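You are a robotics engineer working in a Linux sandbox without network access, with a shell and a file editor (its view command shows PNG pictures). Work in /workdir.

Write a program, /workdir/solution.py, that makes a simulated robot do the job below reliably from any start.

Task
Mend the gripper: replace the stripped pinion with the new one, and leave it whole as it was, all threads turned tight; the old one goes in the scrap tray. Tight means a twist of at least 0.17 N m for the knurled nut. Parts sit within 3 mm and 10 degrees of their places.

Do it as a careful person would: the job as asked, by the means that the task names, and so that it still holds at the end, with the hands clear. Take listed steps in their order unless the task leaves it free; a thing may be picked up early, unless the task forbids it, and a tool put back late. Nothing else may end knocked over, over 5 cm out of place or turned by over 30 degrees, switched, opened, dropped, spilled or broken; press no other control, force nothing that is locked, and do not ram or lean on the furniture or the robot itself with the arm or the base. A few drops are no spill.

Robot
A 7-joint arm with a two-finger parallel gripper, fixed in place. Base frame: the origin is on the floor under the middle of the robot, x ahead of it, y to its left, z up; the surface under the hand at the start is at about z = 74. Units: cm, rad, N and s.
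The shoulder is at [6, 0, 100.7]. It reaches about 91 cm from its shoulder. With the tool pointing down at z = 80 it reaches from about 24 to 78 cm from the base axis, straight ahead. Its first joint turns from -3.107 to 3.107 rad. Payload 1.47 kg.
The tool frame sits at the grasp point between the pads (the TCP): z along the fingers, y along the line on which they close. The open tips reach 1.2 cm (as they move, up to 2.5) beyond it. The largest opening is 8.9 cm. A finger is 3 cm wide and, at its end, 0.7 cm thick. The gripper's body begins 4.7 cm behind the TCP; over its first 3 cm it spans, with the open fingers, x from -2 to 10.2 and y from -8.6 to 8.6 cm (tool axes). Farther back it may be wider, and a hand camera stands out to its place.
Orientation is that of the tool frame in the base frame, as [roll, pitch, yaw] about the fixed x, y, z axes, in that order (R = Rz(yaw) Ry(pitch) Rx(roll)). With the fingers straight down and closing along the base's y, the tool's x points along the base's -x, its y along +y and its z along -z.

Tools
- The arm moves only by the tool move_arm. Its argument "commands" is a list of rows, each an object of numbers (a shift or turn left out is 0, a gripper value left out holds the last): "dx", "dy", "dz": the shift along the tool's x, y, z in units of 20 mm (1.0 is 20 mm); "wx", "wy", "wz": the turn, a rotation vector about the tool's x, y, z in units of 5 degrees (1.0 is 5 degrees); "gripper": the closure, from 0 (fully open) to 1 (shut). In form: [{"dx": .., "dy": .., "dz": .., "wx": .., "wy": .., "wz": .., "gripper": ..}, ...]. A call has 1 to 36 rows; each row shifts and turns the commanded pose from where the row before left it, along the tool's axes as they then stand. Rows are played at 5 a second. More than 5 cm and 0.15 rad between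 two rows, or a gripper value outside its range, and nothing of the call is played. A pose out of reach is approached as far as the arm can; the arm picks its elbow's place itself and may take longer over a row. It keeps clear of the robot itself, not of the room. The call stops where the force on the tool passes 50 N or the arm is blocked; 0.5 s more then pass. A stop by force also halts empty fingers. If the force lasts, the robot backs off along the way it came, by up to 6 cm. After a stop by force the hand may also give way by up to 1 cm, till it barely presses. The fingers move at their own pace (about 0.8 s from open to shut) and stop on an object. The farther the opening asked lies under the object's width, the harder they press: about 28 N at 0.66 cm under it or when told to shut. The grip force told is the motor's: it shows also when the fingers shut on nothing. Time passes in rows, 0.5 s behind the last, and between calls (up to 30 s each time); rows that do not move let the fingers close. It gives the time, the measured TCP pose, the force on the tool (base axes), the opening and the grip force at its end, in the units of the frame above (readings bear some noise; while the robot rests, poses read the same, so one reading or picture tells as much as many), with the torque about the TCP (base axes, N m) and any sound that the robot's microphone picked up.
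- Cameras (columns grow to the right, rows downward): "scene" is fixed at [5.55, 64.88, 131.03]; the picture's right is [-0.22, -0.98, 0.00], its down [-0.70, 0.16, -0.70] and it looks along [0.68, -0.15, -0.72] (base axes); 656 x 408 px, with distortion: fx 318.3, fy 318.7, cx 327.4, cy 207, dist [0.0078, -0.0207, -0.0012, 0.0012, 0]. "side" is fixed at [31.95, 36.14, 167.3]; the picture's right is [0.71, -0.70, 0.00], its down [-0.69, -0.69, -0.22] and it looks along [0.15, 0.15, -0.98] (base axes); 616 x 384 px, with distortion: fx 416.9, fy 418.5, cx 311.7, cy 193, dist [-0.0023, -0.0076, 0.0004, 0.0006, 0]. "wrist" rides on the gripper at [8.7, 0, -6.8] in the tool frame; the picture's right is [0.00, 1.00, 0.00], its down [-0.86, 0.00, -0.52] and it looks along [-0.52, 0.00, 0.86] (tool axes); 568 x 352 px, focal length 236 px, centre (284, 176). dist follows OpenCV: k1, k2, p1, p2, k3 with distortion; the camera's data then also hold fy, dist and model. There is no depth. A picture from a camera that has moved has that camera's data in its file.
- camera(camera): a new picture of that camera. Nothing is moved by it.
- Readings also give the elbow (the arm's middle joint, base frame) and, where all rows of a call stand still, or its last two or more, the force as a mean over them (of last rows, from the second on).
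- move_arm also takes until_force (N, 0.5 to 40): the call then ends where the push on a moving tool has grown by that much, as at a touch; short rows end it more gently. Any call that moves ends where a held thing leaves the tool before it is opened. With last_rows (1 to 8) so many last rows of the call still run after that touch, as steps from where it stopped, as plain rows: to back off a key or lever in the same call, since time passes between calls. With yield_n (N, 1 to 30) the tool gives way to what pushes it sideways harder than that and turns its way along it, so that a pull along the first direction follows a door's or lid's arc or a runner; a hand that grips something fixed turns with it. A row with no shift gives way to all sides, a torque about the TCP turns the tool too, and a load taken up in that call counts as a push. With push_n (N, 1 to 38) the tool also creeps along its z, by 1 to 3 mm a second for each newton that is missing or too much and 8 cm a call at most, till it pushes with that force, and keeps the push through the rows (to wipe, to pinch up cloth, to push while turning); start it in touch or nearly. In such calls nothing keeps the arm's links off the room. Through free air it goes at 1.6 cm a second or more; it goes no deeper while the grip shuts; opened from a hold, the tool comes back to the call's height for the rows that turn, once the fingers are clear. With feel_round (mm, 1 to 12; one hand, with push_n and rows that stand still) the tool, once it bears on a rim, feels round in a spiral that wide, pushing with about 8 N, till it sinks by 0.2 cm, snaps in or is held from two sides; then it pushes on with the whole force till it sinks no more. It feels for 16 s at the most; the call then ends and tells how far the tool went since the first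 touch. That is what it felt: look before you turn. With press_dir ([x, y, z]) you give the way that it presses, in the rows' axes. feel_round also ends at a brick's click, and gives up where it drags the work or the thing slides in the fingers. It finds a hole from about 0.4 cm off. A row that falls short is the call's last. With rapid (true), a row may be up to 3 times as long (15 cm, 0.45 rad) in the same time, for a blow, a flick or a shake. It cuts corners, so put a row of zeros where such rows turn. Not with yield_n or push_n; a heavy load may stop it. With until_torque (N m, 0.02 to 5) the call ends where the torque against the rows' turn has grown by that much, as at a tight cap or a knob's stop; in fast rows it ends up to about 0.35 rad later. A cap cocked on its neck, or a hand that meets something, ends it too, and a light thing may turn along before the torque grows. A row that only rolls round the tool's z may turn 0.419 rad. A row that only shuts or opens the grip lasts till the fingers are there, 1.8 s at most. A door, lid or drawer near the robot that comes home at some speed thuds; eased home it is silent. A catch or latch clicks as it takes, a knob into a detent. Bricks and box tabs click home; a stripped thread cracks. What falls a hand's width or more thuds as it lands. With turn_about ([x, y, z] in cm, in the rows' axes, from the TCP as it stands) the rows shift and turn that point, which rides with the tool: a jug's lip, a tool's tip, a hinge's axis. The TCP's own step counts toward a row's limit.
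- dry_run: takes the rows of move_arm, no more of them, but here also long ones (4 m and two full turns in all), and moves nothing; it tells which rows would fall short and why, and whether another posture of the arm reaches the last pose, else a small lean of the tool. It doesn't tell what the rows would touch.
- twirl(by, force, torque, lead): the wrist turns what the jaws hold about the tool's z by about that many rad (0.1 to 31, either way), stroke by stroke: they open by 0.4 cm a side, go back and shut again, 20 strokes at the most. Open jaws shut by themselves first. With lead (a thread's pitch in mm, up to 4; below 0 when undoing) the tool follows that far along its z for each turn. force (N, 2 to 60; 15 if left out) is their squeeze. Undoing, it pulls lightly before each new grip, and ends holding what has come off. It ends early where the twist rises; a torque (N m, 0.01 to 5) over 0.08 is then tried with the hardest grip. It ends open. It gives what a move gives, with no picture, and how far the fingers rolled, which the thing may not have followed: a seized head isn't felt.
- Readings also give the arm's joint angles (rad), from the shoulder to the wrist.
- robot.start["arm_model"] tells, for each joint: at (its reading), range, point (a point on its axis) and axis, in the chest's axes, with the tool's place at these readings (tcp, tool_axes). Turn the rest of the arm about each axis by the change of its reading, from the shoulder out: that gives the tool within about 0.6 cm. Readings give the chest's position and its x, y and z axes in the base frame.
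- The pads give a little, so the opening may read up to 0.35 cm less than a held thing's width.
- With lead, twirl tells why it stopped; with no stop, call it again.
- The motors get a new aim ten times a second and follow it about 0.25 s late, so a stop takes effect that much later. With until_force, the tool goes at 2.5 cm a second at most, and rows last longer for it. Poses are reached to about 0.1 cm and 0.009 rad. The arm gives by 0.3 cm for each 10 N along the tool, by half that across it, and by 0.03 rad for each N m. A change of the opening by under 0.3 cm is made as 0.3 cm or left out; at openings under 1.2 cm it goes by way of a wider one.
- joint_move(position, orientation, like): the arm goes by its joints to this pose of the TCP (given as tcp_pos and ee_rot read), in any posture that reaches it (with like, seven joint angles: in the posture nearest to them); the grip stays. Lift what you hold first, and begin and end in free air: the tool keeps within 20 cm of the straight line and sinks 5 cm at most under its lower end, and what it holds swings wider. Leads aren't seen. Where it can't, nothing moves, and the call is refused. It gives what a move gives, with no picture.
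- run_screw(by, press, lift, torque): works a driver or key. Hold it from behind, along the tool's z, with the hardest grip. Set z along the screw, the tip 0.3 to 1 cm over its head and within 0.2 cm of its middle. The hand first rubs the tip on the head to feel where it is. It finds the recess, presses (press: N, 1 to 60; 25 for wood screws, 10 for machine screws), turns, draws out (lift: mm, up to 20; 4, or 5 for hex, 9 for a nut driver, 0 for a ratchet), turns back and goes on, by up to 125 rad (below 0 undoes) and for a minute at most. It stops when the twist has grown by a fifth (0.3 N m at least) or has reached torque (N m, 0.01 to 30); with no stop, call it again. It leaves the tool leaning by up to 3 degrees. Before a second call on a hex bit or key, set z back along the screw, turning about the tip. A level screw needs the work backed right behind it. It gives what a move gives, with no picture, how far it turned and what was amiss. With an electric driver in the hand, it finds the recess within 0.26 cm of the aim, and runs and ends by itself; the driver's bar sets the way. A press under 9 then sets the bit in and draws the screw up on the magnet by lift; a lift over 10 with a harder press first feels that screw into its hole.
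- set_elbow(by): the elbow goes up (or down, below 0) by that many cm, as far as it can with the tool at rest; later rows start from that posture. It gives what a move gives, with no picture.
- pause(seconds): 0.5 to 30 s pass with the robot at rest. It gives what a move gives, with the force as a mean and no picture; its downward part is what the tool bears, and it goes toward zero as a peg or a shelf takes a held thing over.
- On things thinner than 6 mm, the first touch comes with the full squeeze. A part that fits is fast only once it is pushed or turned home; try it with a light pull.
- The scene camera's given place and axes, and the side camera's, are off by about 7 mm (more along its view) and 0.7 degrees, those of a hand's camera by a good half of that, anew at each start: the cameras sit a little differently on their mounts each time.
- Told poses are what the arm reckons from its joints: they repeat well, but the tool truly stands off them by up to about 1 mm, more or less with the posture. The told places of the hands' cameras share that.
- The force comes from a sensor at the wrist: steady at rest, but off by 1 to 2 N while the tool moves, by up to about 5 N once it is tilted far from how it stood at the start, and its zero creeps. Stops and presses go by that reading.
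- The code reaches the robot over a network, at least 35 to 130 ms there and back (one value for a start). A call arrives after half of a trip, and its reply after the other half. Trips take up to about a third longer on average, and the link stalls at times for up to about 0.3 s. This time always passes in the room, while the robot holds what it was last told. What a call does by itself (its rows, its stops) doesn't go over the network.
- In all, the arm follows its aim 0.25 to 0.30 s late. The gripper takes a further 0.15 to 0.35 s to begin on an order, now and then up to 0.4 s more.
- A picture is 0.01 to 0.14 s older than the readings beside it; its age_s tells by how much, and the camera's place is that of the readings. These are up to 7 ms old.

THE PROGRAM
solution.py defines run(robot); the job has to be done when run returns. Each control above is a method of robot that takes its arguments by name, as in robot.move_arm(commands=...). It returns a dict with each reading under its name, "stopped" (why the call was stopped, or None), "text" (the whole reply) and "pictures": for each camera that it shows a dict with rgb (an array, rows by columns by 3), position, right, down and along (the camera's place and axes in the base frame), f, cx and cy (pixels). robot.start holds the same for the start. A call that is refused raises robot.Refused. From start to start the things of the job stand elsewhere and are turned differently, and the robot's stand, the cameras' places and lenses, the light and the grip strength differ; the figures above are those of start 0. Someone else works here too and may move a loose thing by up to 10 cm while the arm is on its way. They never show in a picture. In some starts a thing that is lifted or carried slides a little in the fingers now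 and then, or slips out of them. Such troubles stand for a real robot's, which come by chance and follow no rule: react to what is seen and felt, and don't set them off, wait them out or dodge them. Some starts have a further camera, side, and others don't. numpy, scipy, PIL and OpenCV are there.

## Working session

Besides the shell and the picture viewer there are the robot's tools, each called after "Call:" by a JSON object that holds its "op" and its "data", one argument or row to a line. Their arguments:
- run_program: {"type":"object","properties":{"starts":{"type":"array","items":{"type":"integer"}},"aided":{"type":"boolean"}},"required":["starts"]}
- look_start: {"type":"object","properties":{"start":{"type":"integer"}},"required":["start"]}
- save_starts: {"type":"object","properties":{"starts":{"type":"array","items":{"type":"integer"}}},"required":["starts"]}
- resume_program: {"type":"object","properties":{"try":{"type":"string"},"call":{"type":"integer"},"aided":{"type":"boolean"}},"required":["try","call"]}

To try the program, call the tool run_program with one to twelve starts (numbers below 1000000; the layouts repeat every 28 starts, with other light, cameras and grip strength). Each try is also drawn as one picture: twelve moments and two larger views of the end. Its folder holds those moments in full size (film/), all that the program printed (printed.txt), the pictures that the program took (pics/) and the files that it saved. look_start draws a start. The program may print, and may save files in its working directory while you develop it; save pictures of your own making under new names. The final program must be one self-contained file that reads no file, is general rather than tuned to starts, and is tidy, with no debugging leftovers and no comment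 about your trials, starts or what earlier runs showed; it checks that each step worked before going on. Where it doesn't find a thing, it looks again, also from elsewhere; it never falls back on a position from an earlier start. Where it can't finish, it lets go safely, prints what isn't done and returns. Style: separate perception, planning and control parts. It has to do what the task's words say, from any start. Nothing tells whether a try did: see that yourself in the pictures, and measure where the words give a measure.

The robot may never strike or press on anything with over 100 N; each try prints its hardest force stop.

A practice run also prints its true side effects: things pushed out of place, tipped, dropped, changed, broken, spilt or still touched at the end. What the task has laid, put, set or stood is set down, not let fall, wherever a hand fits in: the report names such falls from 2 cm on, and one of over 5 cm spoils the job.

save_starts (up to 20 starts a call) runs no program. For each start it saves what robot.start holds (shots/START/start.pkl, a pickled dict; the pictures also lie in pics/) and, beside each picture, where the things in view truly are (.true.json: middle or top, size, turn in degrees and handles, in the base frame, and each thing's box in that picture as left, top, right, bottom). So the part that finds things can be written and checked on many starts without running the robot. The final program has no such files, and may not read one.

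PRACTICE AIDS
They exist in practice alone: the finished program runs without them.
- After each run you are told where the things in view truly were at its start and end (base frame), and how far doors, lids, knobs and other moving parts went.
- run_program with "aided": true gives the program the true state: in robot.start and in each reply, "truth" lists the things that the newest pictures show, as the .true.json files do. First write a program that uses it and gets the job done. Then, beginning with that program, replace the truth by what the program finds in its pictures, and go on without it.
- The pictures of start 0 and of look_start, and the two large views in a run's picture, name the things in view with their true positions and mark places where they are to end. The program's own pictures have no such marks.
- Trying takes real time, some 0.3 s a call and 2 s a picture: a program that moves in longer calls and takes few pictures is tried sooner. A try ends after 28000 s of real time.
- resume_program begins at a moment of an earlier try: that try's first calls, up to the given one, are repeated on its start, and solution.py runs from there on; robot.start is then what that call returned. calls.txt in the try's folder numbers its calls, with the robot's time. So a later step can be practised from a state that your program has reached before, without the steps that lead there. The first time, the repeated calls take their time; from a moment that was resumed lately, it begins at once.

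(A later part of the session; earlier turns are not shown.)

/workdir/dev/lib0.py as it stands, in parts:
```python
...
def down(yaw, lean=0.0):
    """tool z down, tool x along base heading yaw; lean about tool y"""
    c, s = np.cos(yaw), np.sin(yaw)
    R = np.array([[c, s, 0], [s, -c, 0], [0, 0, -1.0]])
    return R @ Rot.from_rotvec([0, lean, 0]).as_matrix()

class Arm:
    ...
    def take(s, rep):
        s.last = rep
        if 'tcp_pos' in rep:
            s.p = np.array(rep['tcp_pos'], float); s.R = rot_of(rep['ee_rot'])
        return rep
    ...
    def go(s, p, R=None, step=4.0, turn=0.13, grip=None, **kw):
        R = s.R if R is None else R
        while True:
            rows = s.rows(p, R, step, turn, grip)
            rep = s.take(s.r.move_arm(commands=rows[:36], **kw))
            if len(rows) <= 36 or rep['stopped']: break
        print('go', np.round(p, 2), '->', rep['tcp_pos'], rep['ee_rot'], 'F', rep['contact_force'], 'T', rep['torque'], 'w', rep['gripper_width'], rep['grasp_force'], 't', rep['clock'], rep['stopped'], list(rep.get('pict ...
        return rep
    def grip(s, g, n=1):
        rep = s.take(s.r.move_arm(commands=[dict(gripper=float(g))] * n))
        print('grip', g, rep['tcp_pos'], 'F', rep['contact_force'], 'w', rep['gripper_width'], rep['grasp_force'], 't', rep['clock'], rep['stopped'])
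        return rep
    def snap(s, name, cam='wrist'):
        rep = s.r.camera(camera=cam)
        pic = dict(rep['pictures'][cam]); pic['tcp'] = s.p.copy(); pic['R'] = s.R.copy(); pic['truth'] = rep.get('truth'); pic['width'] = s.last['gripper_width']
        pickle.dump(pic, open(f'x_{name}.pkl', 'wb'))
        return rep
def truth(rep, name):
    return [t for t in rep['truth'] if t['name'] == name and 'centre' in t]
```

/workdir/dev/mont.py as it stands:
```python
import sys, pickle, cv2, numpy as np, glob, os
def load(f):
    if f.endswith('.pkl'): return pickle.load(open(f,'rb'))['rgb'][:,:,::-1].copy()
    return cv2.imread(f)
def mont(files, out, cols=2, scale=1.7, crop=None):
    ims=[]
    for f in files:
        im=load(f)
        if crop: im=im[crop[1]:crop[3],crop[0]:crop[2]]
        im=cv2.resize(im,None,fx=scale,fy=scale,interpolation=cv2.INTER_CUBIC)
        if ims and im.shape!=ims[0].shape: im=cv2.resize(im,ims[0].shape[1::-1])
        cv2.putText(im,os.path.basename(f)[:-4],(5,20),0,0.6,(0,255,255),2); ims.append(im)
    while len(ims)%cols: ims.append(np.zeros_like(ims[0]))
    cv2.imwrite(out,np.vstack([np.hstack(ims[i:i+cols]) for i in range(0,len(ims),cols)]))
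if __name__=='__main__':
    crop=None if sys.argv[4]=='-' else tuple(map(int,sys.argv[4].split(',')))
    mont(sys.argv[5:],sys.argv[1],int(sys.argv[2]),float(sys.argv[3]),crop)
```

View /workdir/v/m.png

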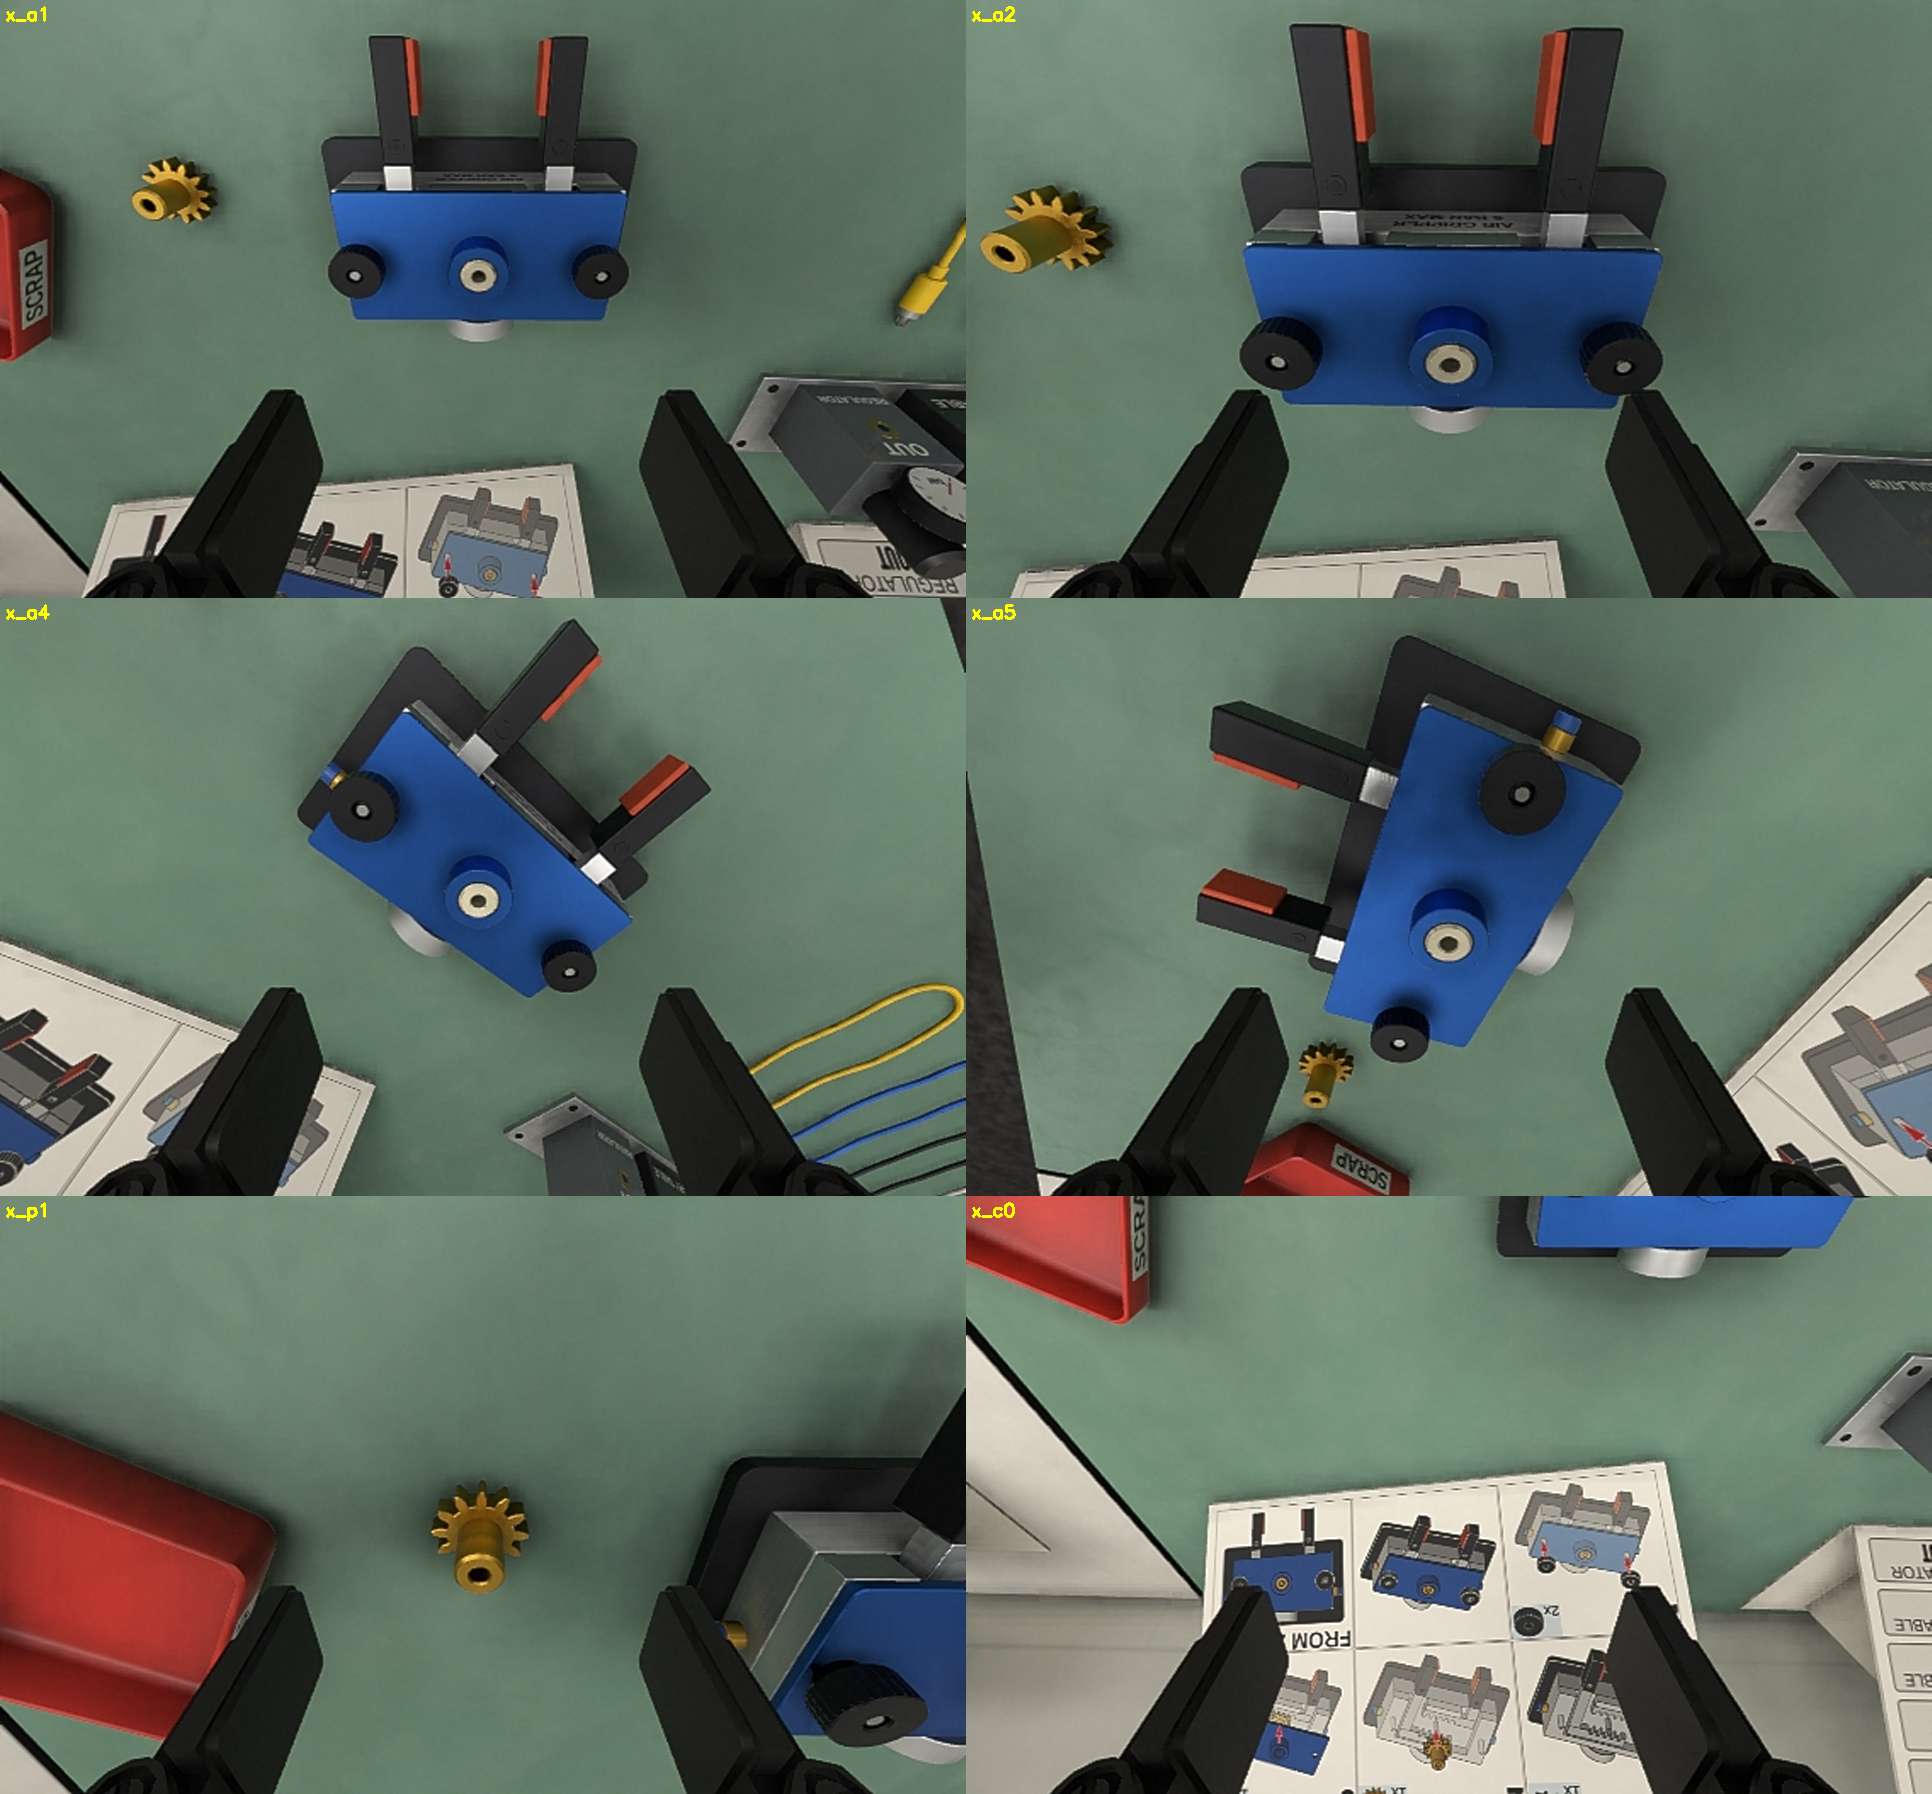

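```bash
cd /workdir; python3 -c "
import pickle,json,glob,os
import numpy as np
for s in range(28):
    d=pickle.load(open(f'shots/{s}/start.pkl','rb'))
    T={}
    for f in sorted(glob.glob(f'shots/{s}/pics/*.true.json')):
        for t in json.load(open(f))['things']:
            T.setdefault(t['name'],{})[tuple(t.get('centre',t.get('top')))]=t.get('yaw')
    sh=np.array(d['arm_model']['point'][0])
    r=lambda n:[round(float(np.hypot(k[0]-sh[0],k[1]-sh[1])),1) for k in T[n]]
    c=np.array(list(T['gripper cover'])[0]); p=np.array(list(T['pinion'])[0]); t=np.array(list(T['scrap tray'])[0]); y=np.radians(list(T['gripper cover'].values())[0])
    M=np.array([[np.cos(y),np.sin(y)],[-np.sin(y),np.cos(y)]])
    print(s,sh,'nuts',r('knurled nut'),'pin',r('pinion'),'tray',r('scrap tray')[0],'az',round(np.degrees(np.arctan2(c[1],c[0]-sh[0]))),'back dir',round(np.degrees(y)+90),'pin rel',(M@(p-c)[:2]).round(1),'tray rel',(M@(t-c)[:2]).round(1),'pin-tray',np.linalg.norm((p-t)[:2]).round(1))
"
cat > dev/e2.py <<'EOF'
def run(robot):
    a = Arm(robot)
    cov = truth(robot.start, 'gripper cover')[0]; c = np.array(cov['centre']); yaw = np.radians(cov['yaw'])
    nuts = [np.array(t['centre']) for t in truth(robot.start, 'knurled nut')]
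    h = yaw - np.pi / 2
    a.go([c[0], c[1], 92], down(h))
    for g in [0.1, 0.2, 0.3, 0.4, 0.5, 0.6, 0.7, 0.8, 0.9, 1.0]:
        a.grip(g)
        if g in (0.5, 0.7, 1.0): a.snap(f'g{int(g*10)}')
    a.grip(0.55)
    n = nuts[1]
    a.go([n[0], n[1], 85], down(h - 0.8))
    a.go([n[0], n[1], 81.45], down(h - 0.8), step=1.0, until_force=5)
    a.snap('n0')
    rep = a.take(robot.twirl(by=-31, force=20, lead=-1.0)); print(rep['text'])
    a.snap('n1')
EOF
cat dev/lib0.py dev/e2.py > solution.py
```

```text
0 [6. 0. 0.] nuts [65.7, 62.8] pin [59.7] tray 64.1 az 63 back dir 48 pin rel [16.2 -2.3] tray rel [30.6  0.5] pin-tray 14.7
1 [6. 0. 0.] nuts [67.1, 67.3] pin [57.5] tray 70.9 az 69 back dir 70 pin rel [ 33.2 -21.1] tray rel [25.2 -1.2] pin-tray 21.4
2 [6. 0. 0.] nuts [67.0, 68.0] pin [73.1] tray 54.3 az 61 back dir 66 pin rel [31.  -3.6] tray rel [ 19.4 -18.8] pin-tray 19.1
3 [6. 0. 0.] nuts [69.5, 60.2] pin [56.3] tray 44.3 az 56 back dir -1 pin rel [19.1  8.5] tray rel [27.8  0.1] pin-tray 12.2
4 [6. 0. 0.] nuts [47.2, 46.4] pin [67.5] tray 54.4 az 19 back dir 15 pin rel [16. 20.] tray rel [24.1  4.1] pin-tray 17.8
5 [6. 0. 0.] nuts [64.8, 61.3] pin [61.1] tray 67.8 az 66 back dir 47 pin rel [15.1  1.4] tray rel [28.1  7.7] pin-tray 14.4
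6 [6. 0. 0.] nuts [45.3, 53.8] pin [40.1] tray 49.5 az 49 back dir 99 pin rel [  0.6 -20. ] tray rel [ 11.5 -26.1] pin-tray 12.5
7 [6. 0. 0.] nuts [52.2, 54.1] pin [59.2] tray 67.6 az 40 back dir 50 pin rel [23.8 -3. ] tray rel [21.8  8. ] pin-tray 11.2
8 [6. 0. 0.] nuts [52.2, 55.1] pin [74.8] tray 67.4 az 61 back dir 76 pin rel [ 7.8 20.1] tray rel [22.6  5.1] pin-tray 21.1
9 [6. 0. 0.] nuts [62.8, 58.8] pin [58.2] tray 66.8 az 53 back dir 32 pin rel [32.6  0.7] tray rel [22.4 10.4] pin-tray 14.1
10 [6. 0. 0.] nuts [56.8, 56.9] pin [46.6] tray 64.5 az 48 back dir 48 pin rel [ 13.9 -12.2] tray rel [18.5  5.1] pin-tray 17.9
11 [6. 0. 0.] nuts [67.8, 66.6] pin [66.6] tray 74.2 az 55 back dir 48 pin rel [13.6 -0.1] tray rel [27.7  5.1] pin-tray 15.0
12 [6. 0. 0.] nuts [65.9, 59.3] pin [59.9] tray 72.3 az 40 back dir 4 pin rel [17.3  6. ] tray rel [11.5 17.1] pin-tray 12.5
13 [6. 0. 0.] nuts [59.3, 61.3] pin [72.4] tray 61.6 az 58 back dir 68 pin rel [19.1  6.9] tray rel [24.2 -8.3] pin-tray 15.9
14 [6. 0. 0.] nuts [56.9, 66.6] pin [67.6] tray 69.7 az 52 back dir 111 pin rel [ 11.9 -13.3] tray rel [ 16.5 -32. ] pin-tray 19.3
15 [6. 0. 0.] nuts [63.9, 64.9] pin [64.7] tray 77.0 az 45 back dir 50 pin rel [17.2 -3.3] tray rel [26.4  6.1] pin-tray 13.2
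16 [6. 0. 0.] nuts [64.7, 70.7] pin [64.4] tray 79.2 az 50 back dir 83 pin rel [ 11.5 -13.8] tray rel [23.7 -5.3] pin-tray 14.9
17 [6. 0. 0.] nuts [69.4, 65.3] pin [63.4] tray 47.5 az 60 back dir 39 pin rel [16.4  0.4] tray rel [ 18.2 -15.4] pin-tray 15.8
18 [6. 0. 0.] nuts [61.6, 67.9] pin [45.1] tray 67.6 az 47 back dir 82 pin rel [ -6.4 -19.9] tray rel [ 21.2 -18.5] pin-tray 27.6
19 [6. 0. 0.] nuts [54.9, 62.8] pin [60.8] tray 67.6 az 48 back dir 93 pin rel [ 12.3 -13.4] tray rel [ 22.  -18.6] pin-tray 11.0
20 [6. 0. 0.] nuts [61.4, 52.7] pin [67.7] tray 54.9 az 52 back dir 2 pin rel [ 6.3 20.1] tray rel [24.8 15.1] pin-tray 19.2
21 [6. 0. 0.] nuts [60.0, 59.3] pin [44.0] tray 57.6 az 46 back dir 42 pin rel [ 18.5 -17.7] tray rel [19.5 -3.7] pin-tray 14.0
22 [6. 0. 0.] nuts [61.9, 56.8] pin [60.6] tray 54.7 az 72 back dir 44 pin rel [13.2  6.5] tray rel [23.5  2.2] pin-tray 11.2
23 [6. 0. 0.] nuts [56.5, 51.4] pin [41.2] tray 59.7 az 49 back dir 22 pin rel [18.4 -7.2] tray rel [16.1 11.1] pin-tray 18.4
24 [6. 0. 0.] nuts [55.7, 49.5] pin [49.7] tray 63.5 az 58 back dir 24 pin rel [17.3  4.8] tray rel [17.7 19.1] pin-tray 14.3
25 [6. 0. 0.] nuts [64.0, 58.5] pin [46.2] tray 66.1 az 60 back dir 31 pin rel [20.5 -8.1] tray rel [18.9 11.7] pin-tray 19.9
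26 [6. 0. 0.] nuts [69.1, 60.2] pin [70.8] tray 56.0 az 67 back dir 15 pin rel [10.2 18.3] tray rel [22.   8.4] pin-tray 15.4
27 [6. 0. 0.] nuts [68.4, 62.9] pin [78.4] tray 64.4 az 63 back dir 34 pin rel [ 0.8 14.8] tray rel [20.6  6.1] pin-tray 21.7
```

Call:
{"op": "run_program", "data": {
  "starts": [0],
  "aided": true
}}

```text
start 0: the program ran to its end; ended at 97 s after 20 calls; force stops 0; side effects: none; picture: runs/004_start0/film.png
truly, at the start (base frame, cm): gripper body middle [34.1, 55.3, 77.0], turned -42.0 degrees; pinion middle [46.0, 44.3, 75.5], turned -44.0 degrees; gripper cover middle [35.5, 56.8, 79.2], turned -42.0 degrees; knurled nut middle [31.4, 60.6, 79.4], turned -42.0 degrees; knurled nut middle [39.6, 53.1, 79.4], turned -42.0 degrees; stripped pinion middle [35.5, 56.8, 78.7], turned -42.0 degrees; scrap tray top [58.6, 36.7, 74.4], turned -162.0 degrees; scrap tray middle [58.6, 36.7, 75.4], turned -162.0 degrees; coil spring middle [75.7, 25.9, 76.7], turned -45.0 degrees; blue carriage middle [73.4, 14.0, 75.2], turned -57.0 degrees; coil spring middle [79.1, 22.5, 76.7], turned -45.0 degrees
truly, at the end (base frame, cm): gripper body middle [34.1, 55.3, 77.0], turned -42.0 degrees; pinion middle [46.0, 44.3, 75.5], turned -44.0 degrees; gripper cover middle [35.5, 56.8, 79.2], turned -42.0 degrees; knurled nut middle [31.4, 60.6, 79.4], turned -42.0 degrees; knurled nut middle [39.6, 53.1, 79.7], turned -173.0 degrees; stripped pinion middle [35.5, 56.8, 78.7], turned -42.0 degrees; scrap tray top [58.6, 36.7, 74.4], turned -162.0 degrees; scrap tray middle [58.6, 36.7, 75.4], turned -162.0 degrees; gripper leaflet middle [66.6, 73.7, 87.3], turned -34.0 degrees; yellow plug middle [18.0, 78.6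, 74.6], turned -45.0 degrees; yellow air line middle [8.7, 73.0, 74.3]; yellow plug middle [14.2, 82.4, 74.6], turned -45.0 degrees; blue plug middle [9.9, 86.0, 74.6], turned -45.0 degrees
go [35.5 56.8 92. ] -> [35.57, 56.76, 92.08] [3.141, -0.005, -2.302] F [0.1, 0.0, -0.1] T [0.0, 0.02, 0.0] w 8.87 0.1 t 3.0 None []
grip 0.1 [35.46, 56.76, 92.08] F [0.0, 0.2, -0.2] w 7.99 0.0 t 4.9 None
grip 0.2 [35.45, 56.76, 92.08] F [0.2, 0.0, -0.2] w 7.07 0.0 t 6.1 None
grip 0.3 [35.45, 56.76, 92.08] F [0.2, 0.2, -0.1] w 6.19 0.1 t 7.4 None
grip 0.4 [35.45, 56.76, 92.08] F [0.1, 0.2, -0.2] w 5.27 0.0 t 8.7 None
grip 0.5 [35.45, 56.76, 92.08] F [0.1, 0.2, -0.1] w 4.39 0.1 t 10.1 None
grip 0.6 [35.45, 56.76, 92.08] F [0.2, 0.3, -0.3] w 3.6 0.1 t 11.4 None
grip 0.7 [35.45, 56.76, 92.08] F [0.2, 0.0, -0.1] w 2.69 0.0 t 12.6 None
grip 0.8 [35.45, 56.76, 92.08] F [0.0, 0.3, 0.0] w 1.8 0.1 t 13.8 None
grip 0.9 [35.45, 56.76, 92.08] F [0.2, 0.2, -0.2] w 0.82 0.0 t 15.1 None
grip 1.0 [35.45, 56.76, 92.08] F [0.1, 0.2, -0.2] w 0.0 22.3 t 16.3 None
grip 0.55 [35.45, 56.76, 92.08] F [0.1, 0.4, -0.1] w 4.01 0.0 t 17.9 None
go [39.6 53.1 85. ] -> [39.67, 53.17, 85.03] [3.135, 0.002, -3.11] F [0.4, 0.7, 0.1] T [-0.09, 0.04, 0.0] w 4.01 0.1 t 20.0 None []
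go [39.6  53.1  81.45] -> [39.61, 53.0, 81.34] [-3.14, -0.002, -3.1] F [0.1, 0.4, 0.1] T [-0.06, 0.02, 0.0] w 4.01 0.0 t 22.0 None []
clock: 96.6
tcp_pos: [39.67, 53.08, 81.63]
ee_rot: [-3.14, 0.012, -2.232]
contact_force: [0.1, 0.2, -0.2]
mean force: [0.26, 0.17, -0.2]
torque: [-0.04, 0.01, 0.0]
gripper_width: 3.54
grasp_force: 0.1
joint angles: [0.499, 0.822, 0.695, 1.482, -0.579, 1.038, -2.721]
elbow: [25.61, 14.51, 117.7]
chest position: [-0.02, 0.0, 100.7]
chest axes: [[1.0, 0.0, 0.0], [0.0, 1.0, 0.0], [0.0, 0.0, 1.0]]
fingers rolled: -16.581
strokes: 6
```

```bash
cd /workdir; tail -5 runs/004_start0/calls.txt; cat > dev/e3.py <<'EOF'
def run(robot):
    a = Arm(robot) if 'tcp_pos' in robot.start else None
    print(list(robot.start))
    for i in range(4):
        rep = a.take(robot.twirl(by=-31, force=20, lead=-1.0)); print(rep['text'])
        r=a.snap(f'n{i+2}')
        print([t for t in r['truth'] if 'nut' in t['name']])
        if rep['gripper_width'] < 2.7: break
    a.go(a.p + [0, 0, 3]); r = a.snap('n9')
    print([t for t in r['truth'] if 'nut' in t['name']])
    a.go(a.p + [0, 0, 5]); r = a.snap('n10')
EOF
cat dev/lib0.py dev/e3.py > solution.py
```

```text
16 20.0 s move_arm
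17 22.0 s move_arm
18 22.1 s camera
19 96.6 s twirl
20 96.7 s camera
```

Call:
{"op": "resume_program", "data": {
  "try": "004_start0",
  "call": 19,
  "aided": true
}}

```text
start 0: the program ran to its end; ended at 205 s after 8 calls; force stops 0; side effects: gr nut1 is still touched; picture: runs/005_start0/film.png
truly, at the start (base frame, cm): gripper body middle [34.1, 55.3, 77.0], turned -42.0 degrees; pinion middle [46.0, 44.3, 75.5], turned -44.0 degrees; gripper cover middle [35.5, 56.8, 79.2], turned -42.0 degrees; knurled nut middle [31.4, 60.6, 79.4], turned -42.0 degrees; knurled nut middle [39.6, 53.1, 79.4], turned -42.0 degrees; stripped pinion middle [35.5, 56.8, 78.7], turned -42.0 degrees; scrap tray top [58.6, 36.7, 74.4], turned -162.0 degrees; scrap tray middle [58.6, 36.7, 75.4], turned -162.0 degrees; coil spring middle [75.7, 25.9, 76.7], turned -45.0 degrees; blue carriage middle [73.4, 14.0, 75.2], turned -57.0 degrees; coil spring middle [79.1, 22.5, 76.7], turned -45.0 degrees
truly, at the end (base frame, cm): gripper body middle [34.1, 55.3, 77.0], turned -42.0 degrees; pinion middle [46.0, 44.3, 75.5], turned -44.0 degrees; gripper cover middle [35.5, 56.8, 79.2], turned -42.0 degrees; knurled nut middle [31.4, 60.6, 79.4], turned -42.0 degrees; knurled nut middle [39.6, 53.1, 88.6], turned 16.0 degrees; stripped pinion middle [35.5, 56.8, 78.7], turned -42.0 degrees; scrap tray top [58.6, 36.7, 74.4], turned -162.0 degrees; scrap tray middle [58.6, 36.7, 75.4], turned -162.0 degrees; gripper leaflet middle [66.6, 73.7, 87.3], turned -34.0 degrees; yellow plug middle [18.0, 78.6, 74.6], turned -45.0 degrees; yellow air line middle [8.7, 73.0, 74.3]; yellow plug middle [14.2, 82.4, 74.6], turned -45.0 degrees
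['stopped', 'text', 'clock', 'tcp_pos', 'ee_rot', 'contact_force', 'mean force', 'torque', 'gripper_width', 'grasp_force', 'joint angles', 'elbow', 'chest position', 'chest axes', 'fingers rolled', 'strokes', 'truth', 'pictures', 'arm_model']
clock: 171.4
tcp_pos: [39.67, 53.02, 81.88]
ee_rot: [3.131, 0.018, -2.07]
contact_force: [0.3, 0.2, -0.4]
mean force: [0.49, 0.24, -0.52]
torque: [-0.02, 0.05, 0.01]
gripper_width: 3.54
grasp_force: 0.0
joint angles: [0.424, 0.86, 0.803, 1.484, -0.661, 1.063, -2.845]
elbow: [26.91, 13.61, 117.01]
chest position: [-0.02, 0.0, 100.7]
chest axes: [[1.0, 0.0, 0.0], [0.0, 1.0, 0.0], [0.0, 0.0, 1.0]]
fingers rolled: -15.882
strokes: 6
[{'name': 'knurled nut', 'centre': [31.4, 60.6, 79.4], 'size': [2.4, 2.4, 1.5], 'yaw': -42.0, 'tilt': 0, 'foot_top_z': [78.7, 80.2]}, {'name': 'knurled nut', 'centre': [39.6, 53.1, 80.0], 'size': [2.4, 2.4, 1.5], 'yaw': 16.0, 'tilt': 0, 'foot_top_z': [79.2, 80.7]}]
clock: 203.0
tcp_pos: [39.75, 53.07, 82.49]
ee_rot: [3.131, 0.016, -2.074]
contact_force: [0.9, 0.4, -0.8]
torque: [-0.05, 0.13, 0.0]
gripper_width: 2.31
grasp_force: 28.1
joint angles: [0.421, 0.86, 0.815, 1.471, -0.661, 1.084, -2.845]
elbow: [26.91, 13.51, 117.1]
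chest position: [-0.02, 0.0, 100.7]
chest axes: [[1.0, 0.0, 0.0], [0.0, 1.0, 0.0], [0.0, 0.0, 1.0]]
fingers rolled: -6.283
strokes: 3
stopped: it has come off its thread and is still held
[{'name': 'knurled nut', 'centre': [31.4, 60.6, 79.4], 'size': [2.4, 2.4, 1.5], 'yaw': -42.0, 'tilt': 0, 'foot_top_z': [78.7, 80.2]}, {'name': 'knurled nut', 'centre': [39.7, 53.0, 80.6], 'size': [2.4, 2.4, 1.5], 'yaw': 16.0, 'tilt': 1, 'foot_top_z': [79.8, 81.3]}]
go [39.75 53.07 85.49] -> [39.72, 53.12, 85.52] [3.131, 0.016, -2.074] F [0.4, 0.7, -0.5] T [-0.09, 0.07, 0.0] w 2.31 28.2 t 204.0 None []
[{'name': 'knurled nut', 'centre': [31.4, 60.6, 79.4], 'size': [2.4, 2.4, 1.5], 'yaw': -42.0, 'tilt': 0, 'foot_top_z': [78.7, 80.2]}, {'name': 'knurled nut', 'centre': [39.7, 53.1, 83.6], 'size': [2.4, 2.4, 1.5], 'yaw': 16.0, 'tilt': 1, 'foot_top_z': [82.8, 84.4]}]
go [39.72 53.12 90.52] -> [39.68, 53.1, 90.5] [3.131, 0.014, -2.074] F [0.6, 0.5, -1.0] T [-0.06, 0.07, 0.0] w 2.31 27.7 t 205.1 None []
```

```bash
cd /workdir; python3 dev/mont.py v/m.png 2 1.7 - runs/004_start0/x_{g10,n0}.pkl runs/005_start0/x_{n9,n10}.pkl; cat runs/005_start0/calls.txt | tail -9
```

```text
19 96.6 s twirl
20 171.4 s twirl
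21 171.5 s camera
22 203.0 s twirl
23 203.1 s camera
24 204.0 s move_arm
25 204.1 s camera
26 205.1 s move_arm
27 205.2 s camera
```

View /workdir/v/m.png

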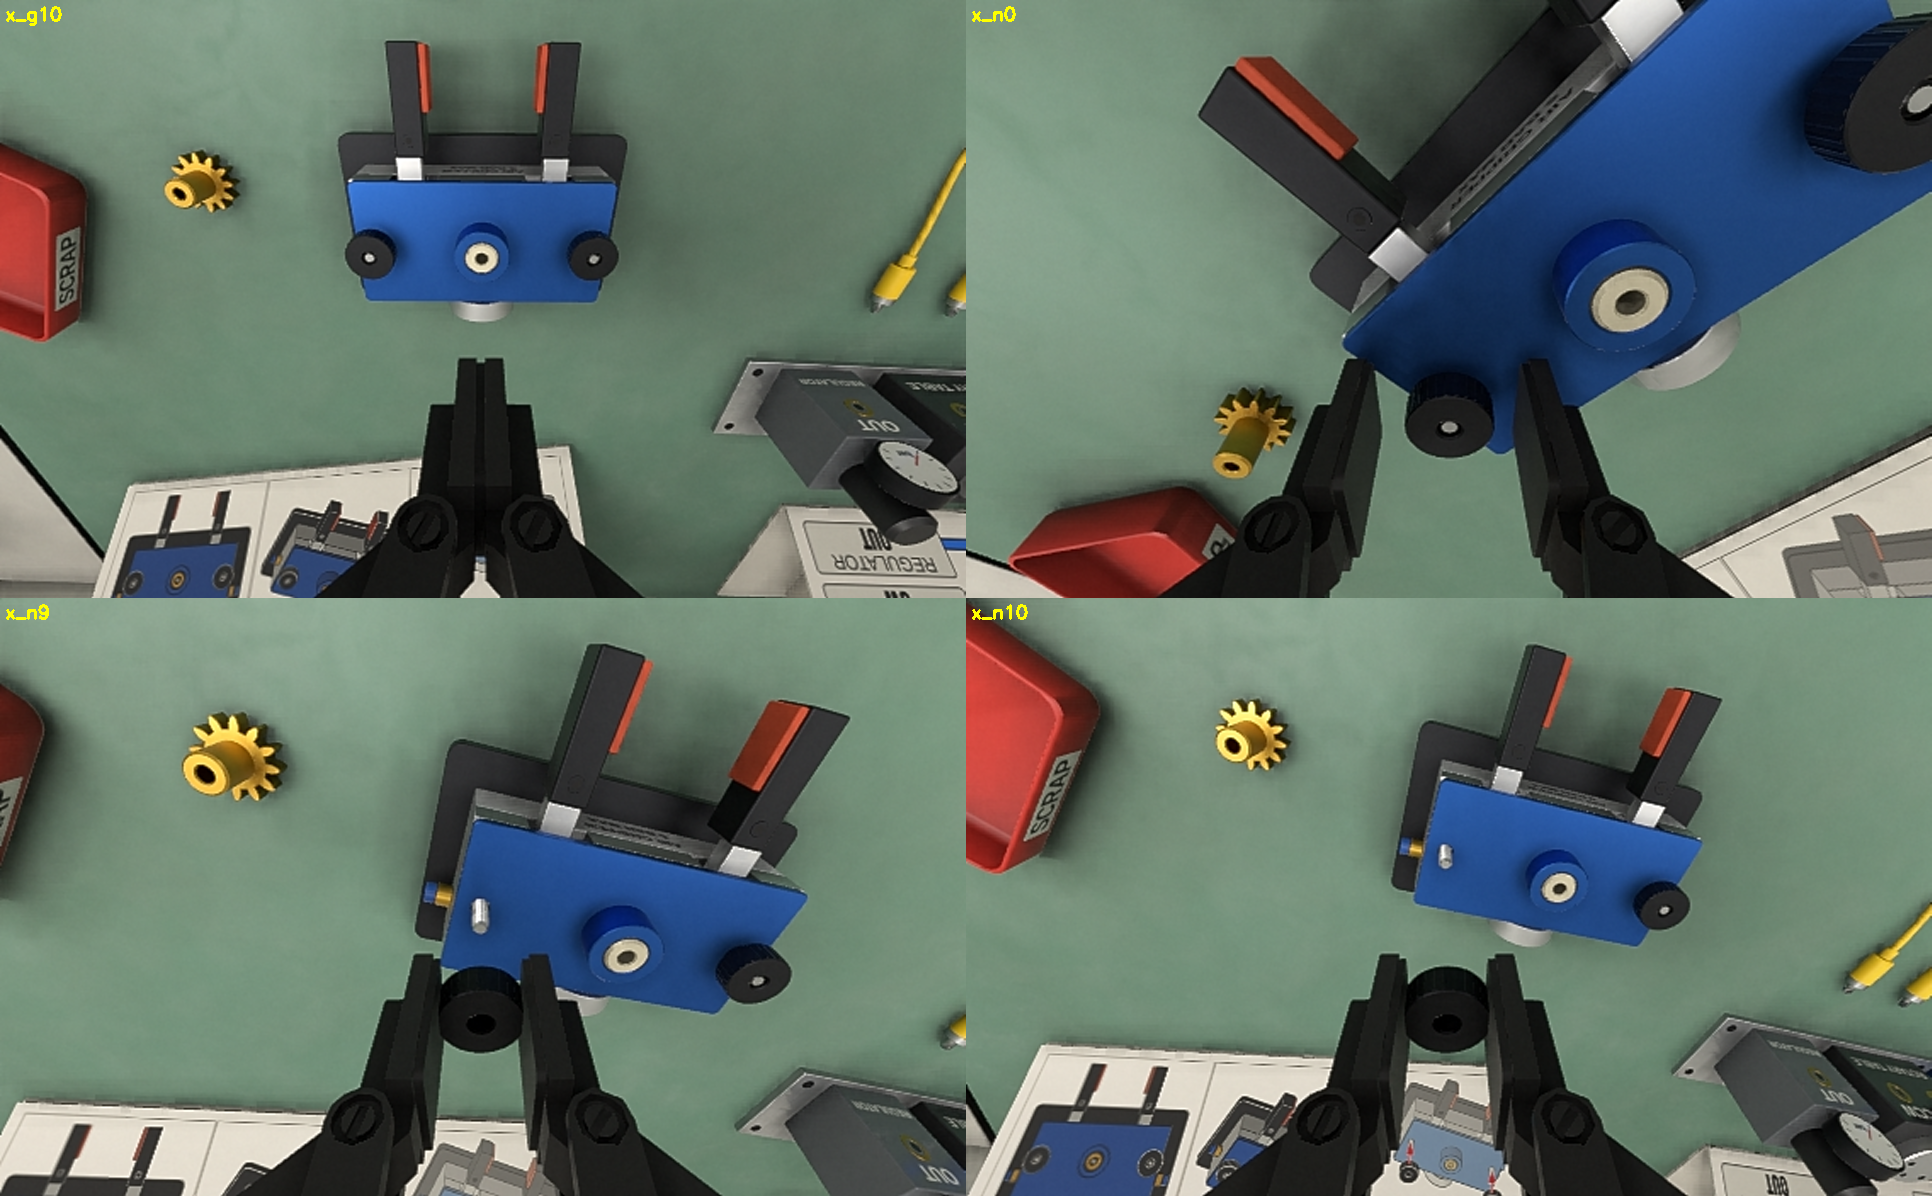

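```bash
cd /workdir; cat > dev/e4.py <<'EOF'
def show(r, *names):
    print([(t['name'], t['centre'], t['yaw'], t['tilt'], t['foot_top_z']) for t in r['truth'] if t['name'] in names])
def run(robot):
    a = Arm(robot)
    c = np.array([35.5, 56.8, 0]); yaw = np.radians(-42); h = yaw - np.pi / 2
    ex = np.array([np.cos(yaw), np.sin(yaw), 0]); ey = np.array([-ex[1], ex[0], 0]); Z = np.array([0, 0, 1.0])
    s1 = c - 13 * ex - 2 * ey; s2 = c - 13 * ex - 8 * ey
    a.go(s1 + 86 * Z, down(h - 0.5))
    a.go(s1 + 78 * Z)
    r = a.go(s1 + 76 * Z, step=0.2, until_force=3); print(r['text'])
    r = a.snap('s0'); show(r, 'knurled nut')
    a.grip(0.55)
    a.go(s1 + 82 * Z); r = a.snap('s1'); show(r, 'knurled nut')
    a.go(s1 + 86 * Z)
    n = c - 5.6 * ex
    a.go(n + 86 * Z, down(h - 0.8))
    a.go(n + 81.45 * Z, step=1.0, until_force=5)
    for i in range(5):
        rep = a.take(robot.twirl(by=-31, force=20, lead=-1.0)); print(rep['text'])
        if rep['stopped']: break
    a.go(n + 86 * Z)
    a.go(s2 + 86 * Z, down(h - 0.5))
    a.go(s2 + 78 * Z)
    r = a.go(s2 + 76 * Z, step=0.2, until_force=3); print(r['text'])
    a.grip(0.55)
    a.go(s2 + 86 * Z); r = a.snap('s2'); show(r, 'knurled nut')
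    a.go(c + 86 * Z, down(h)); a.snap('c1')
    a.go(c + 81.45 * Z, step=1.0, until_force=5)
    a.grip(1.0); a.snap('c2')
    a.go(c + 84 * Z, step=0.3); r = a.snap('c3'); show(r, 'gripper cover', 'stripped pinion')
    a.go(c + 88 * Z); r = a.snap('c4'); show(r, 'gripper cover', 'stripped pinion')
    s3 = c + 12 * ey
    a.go(s3 + 88 * Z); r = a.snap('c5')
    a.go(s3 + 79 * Z)
    r = a.go(s3 + 76 * Z, step=0.2, until_force=3); print(r['text'])
    a.grip(0.55); r = a.snap('c6'); show(r, 'gripper cover', 'stripped pinion')
    a.go(s3 + 88 * Z); r = a.snap('c7')
    a.go(c + 88 * Z); r = a.snap('o0')
    a.go(c + 83 * Z + 5 * ey); r = a.snap('o1')
    a.go(c + 83 * Z + 8 * ey); r = a.snap('o2')
    a.go(c + 83 * Z + 1 * ey); r = a.snap('o3')
    print(r['truth'])
EOF
cat dev/lib0.py dev/e4.py > solution.py
```

```text
(no output)
```

Call:
{"op": "resume_program", "data": {
  "try": "005_start0",
  "call": 26,
  "aided": true
}}

```text
start 0: the program ran to its end; ended at 441 s after 50 calls; force stops 0; side effects: none; picture: runs/006_start0/film.png
truly, at the start (base frame, cm): gripper body middle [34.1, 55.3, 77.0], turned -42.0 degrees; pinion middle [46.0, 44.3, 75.5], turned -44.0 degrees; gripper cover middle [35.5, 56.8, 79.2], turned -42.0 degrees; knurled nut middle [31.4, 60.6, 79.4], turned -42.0 degrees; knurled nut middle [39.6, 53.1, 79.4], turned -42.0 degrees; stripped pinion middle [35.5, 56.8, 78.7], turned -42.0 degrees; scrap tray top [58.6, 36.7, 74.4], turned -162.0 degrees; scrap tray middle [58.6, 36.7, 75.4], turned -162.0 degrees; coil spring middle [75.7, 25.9, 76.7], turned -45.0 degrees; blue carriage middle [73.4, 14.0, 75.2], turned -57.0 degrees; coil spring middle [79.1, 22.5, 76.7], turned -45.0 degrees
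truly, at the end (base frame, cm): gripper body middle [34.1, 55.3, 77.0], turned -42.0 degrees; pinion middle [46.0, 44.3, 75.5], turned -44.0 degrees; gripper cover middle [41.9, 63.4, 74.9], turned -42.0 degrees; knurled nut middle [20.4, 59.5, 74.7], turned -26.0 degrees; knurled nut middle [24.4, 64.1, 74.7], turned -25.0 degrees; stripped pinion middle [35.5, 56.8, 78.7], turned -42.0 degrees; scrap tray top [58.6, 36.7, 74.4], turned -162.0 degrees; yellow plug middle [18.0, 78.6, 74.6], turned -45.0 degrees; scrap tray middle [58.6, 36.7, 75.4], turned -162.0 degrees; yellow air line middle [8.7, 73.0, 74.3]; gripper leaflet middle [66.6, 73.7, 87.3], turned -34.0 degrees; yellow plug middle [14.2, 82.4, 74.6], turned -45.0 degrees; blue plug middle [9.9, 86.0, 74.6], turned -45.0 degrees; blue air line middle [0.5, 80.4, 74.3]; blue plug middle [6.1, 89.8, 74.6], turned -45.0 degrees
4, -0.1] T [-0.06, 0.15, -0.01] w 4.05 0.1 t 436.2 None []
go [38.85 60.52 83.  ] -> [38.89, 60.54, 82.98] [3.138, 0.016, -2.306] F [0.8, 0.3, -0.4] T [-0.04, 0.09, -0.01] w 4.05 0.0 t 438.1 None []
go [40.85 62.75 83.  ] -> [40.85, 62.75, 82.94] [3.138, 0.016, -2.306] F [0.7, 0.4, -0.6] T [-0.05, 0.09, -0.01] w 4.05 0.1 t 439.2 None []
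go [36.17 57.54 83.  ] -> [36.17, 57.48, 82.88] [3.138, 0.016, -2.306] F [0.8, 0.3, -0.3] T [-0.03, 0.11, 0.0] w 4.05 0.1 t 441.1 None []
[{'name': 'gripper body', 'centre': [34.1, 55.3, 77.0], 'size': [16.0, 14.2, 6.1], 'yaw': -42.0, 'tilt': 0, 'foot_top_z': [74.0, 80.1]}, {'name': 'pinion', 'centre': [46.0, 44.3, 75.5], 'size': [3.4, 3.4, 3.0], 'yaw': -44.0, 'tilt': 0, 'foot_top_z': [74.0, 77.0]}, {'name': 'gripper cover', 'centre': [41.9, 63.4, 74.9], 'size': [13.2, 6.8, 1.8], 'yaw': -42.0, 'tilt': 0, 'foot_top_z': [74.0, 75.8]}, {'name': 'knurled nut', 'centre': [20.4, 59.5, 74.7], 'size': [2.4, 2.4, 1.5], 'yaw': -26.0, 'tilt': 0, 'foot_top_z': [74.0, 75.5]}, {'name': 'knurled nut', 'centre': [24.4, 64.1, 74.7], 'size': [2.4, 2.4, 1.5], 'yaw': -25.0, 'tilt': 0, 'foot_top_z': [74.0, 75.5]}, {'name': 'stripped pinion', 'centre': [35.5, 56.8, 78.7], 'size': [3.4, 3.4, 3.0], 'yaw': -42.0, 'tilt': 0, 'foot_top_z': [77.2, 80.2]}, {'name': 'scrap tray', 'top': [58.6, 36.7, 74.4], 'size': [11.2, 9.2], 'yaw': -162.0}, {'name': 'yellow plug', 'centre': [18.0, 78.6, 74.6], 'size': [1.3, 1.3, 4.5], 'yaw': -45.0, 'tilt': 90, 'foot_top_z': [74.0, 75.3]}, {'name': 'scrap tray', 'centre': [58.6, 36.7, 75.4], 'size': [12.0, 10.0, 2.8], 'yaw': -162.0, 'tilt': 0, 'foot_top_z': [74.0, 76.8]}, {'name': 'yellow air line', 'centre': [8.7, 73.0, 74.3], 'corners': [[2.8, 69.6, 74.2], [5.7, 66.9, 74.2], [16.5, 77.1, 74.6], [12.7, 80.9, 74.6]], 'top_z': 74.6}, {'name': 'gripper leaflet', 'centre': [66.6, 73.7, 87.3], 'size': [42.0, 19.3, 26.5], 'yaw': -34.0, 'tilt': 0, 'foot_top_z': [74.0, 100.5]}, {'name': 'yellow plug', 'centre': [14.2, 82.4, 74.6], 'size': [1.3, 1.3, 4.5], 'yaw': -45.0, 'tilt': 90, 'foot_top_z': [74.0, 75.3]}, {'name': 'blue plug', 'centre': [9.9, 86.0, 74.6], 'size': [1.3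, 1.3, 4.5], 'yaw': -45.0, 'tilt': 90, 'foot_top_z': [74.0, 75.3]}, {'name': 'blue air line', 'centre': [0.5, 80.4, 74.3], 'corners': [[-5.5, 77.5, 74.2], [-3.0, 74.1, 74.2], [8.4, 84.5, 74.6], [4.6, 88.3, 74.6]], 'top_z': 74.6}, {'name': 'blue plug', 'centre': [6.1, 89.8, 74.6], 'size': [1.3, 1.3, 4.5], 'yaw': -45.0, 'tilt': 90, 'foot_top_z': [74.0, 75.3]}]
```

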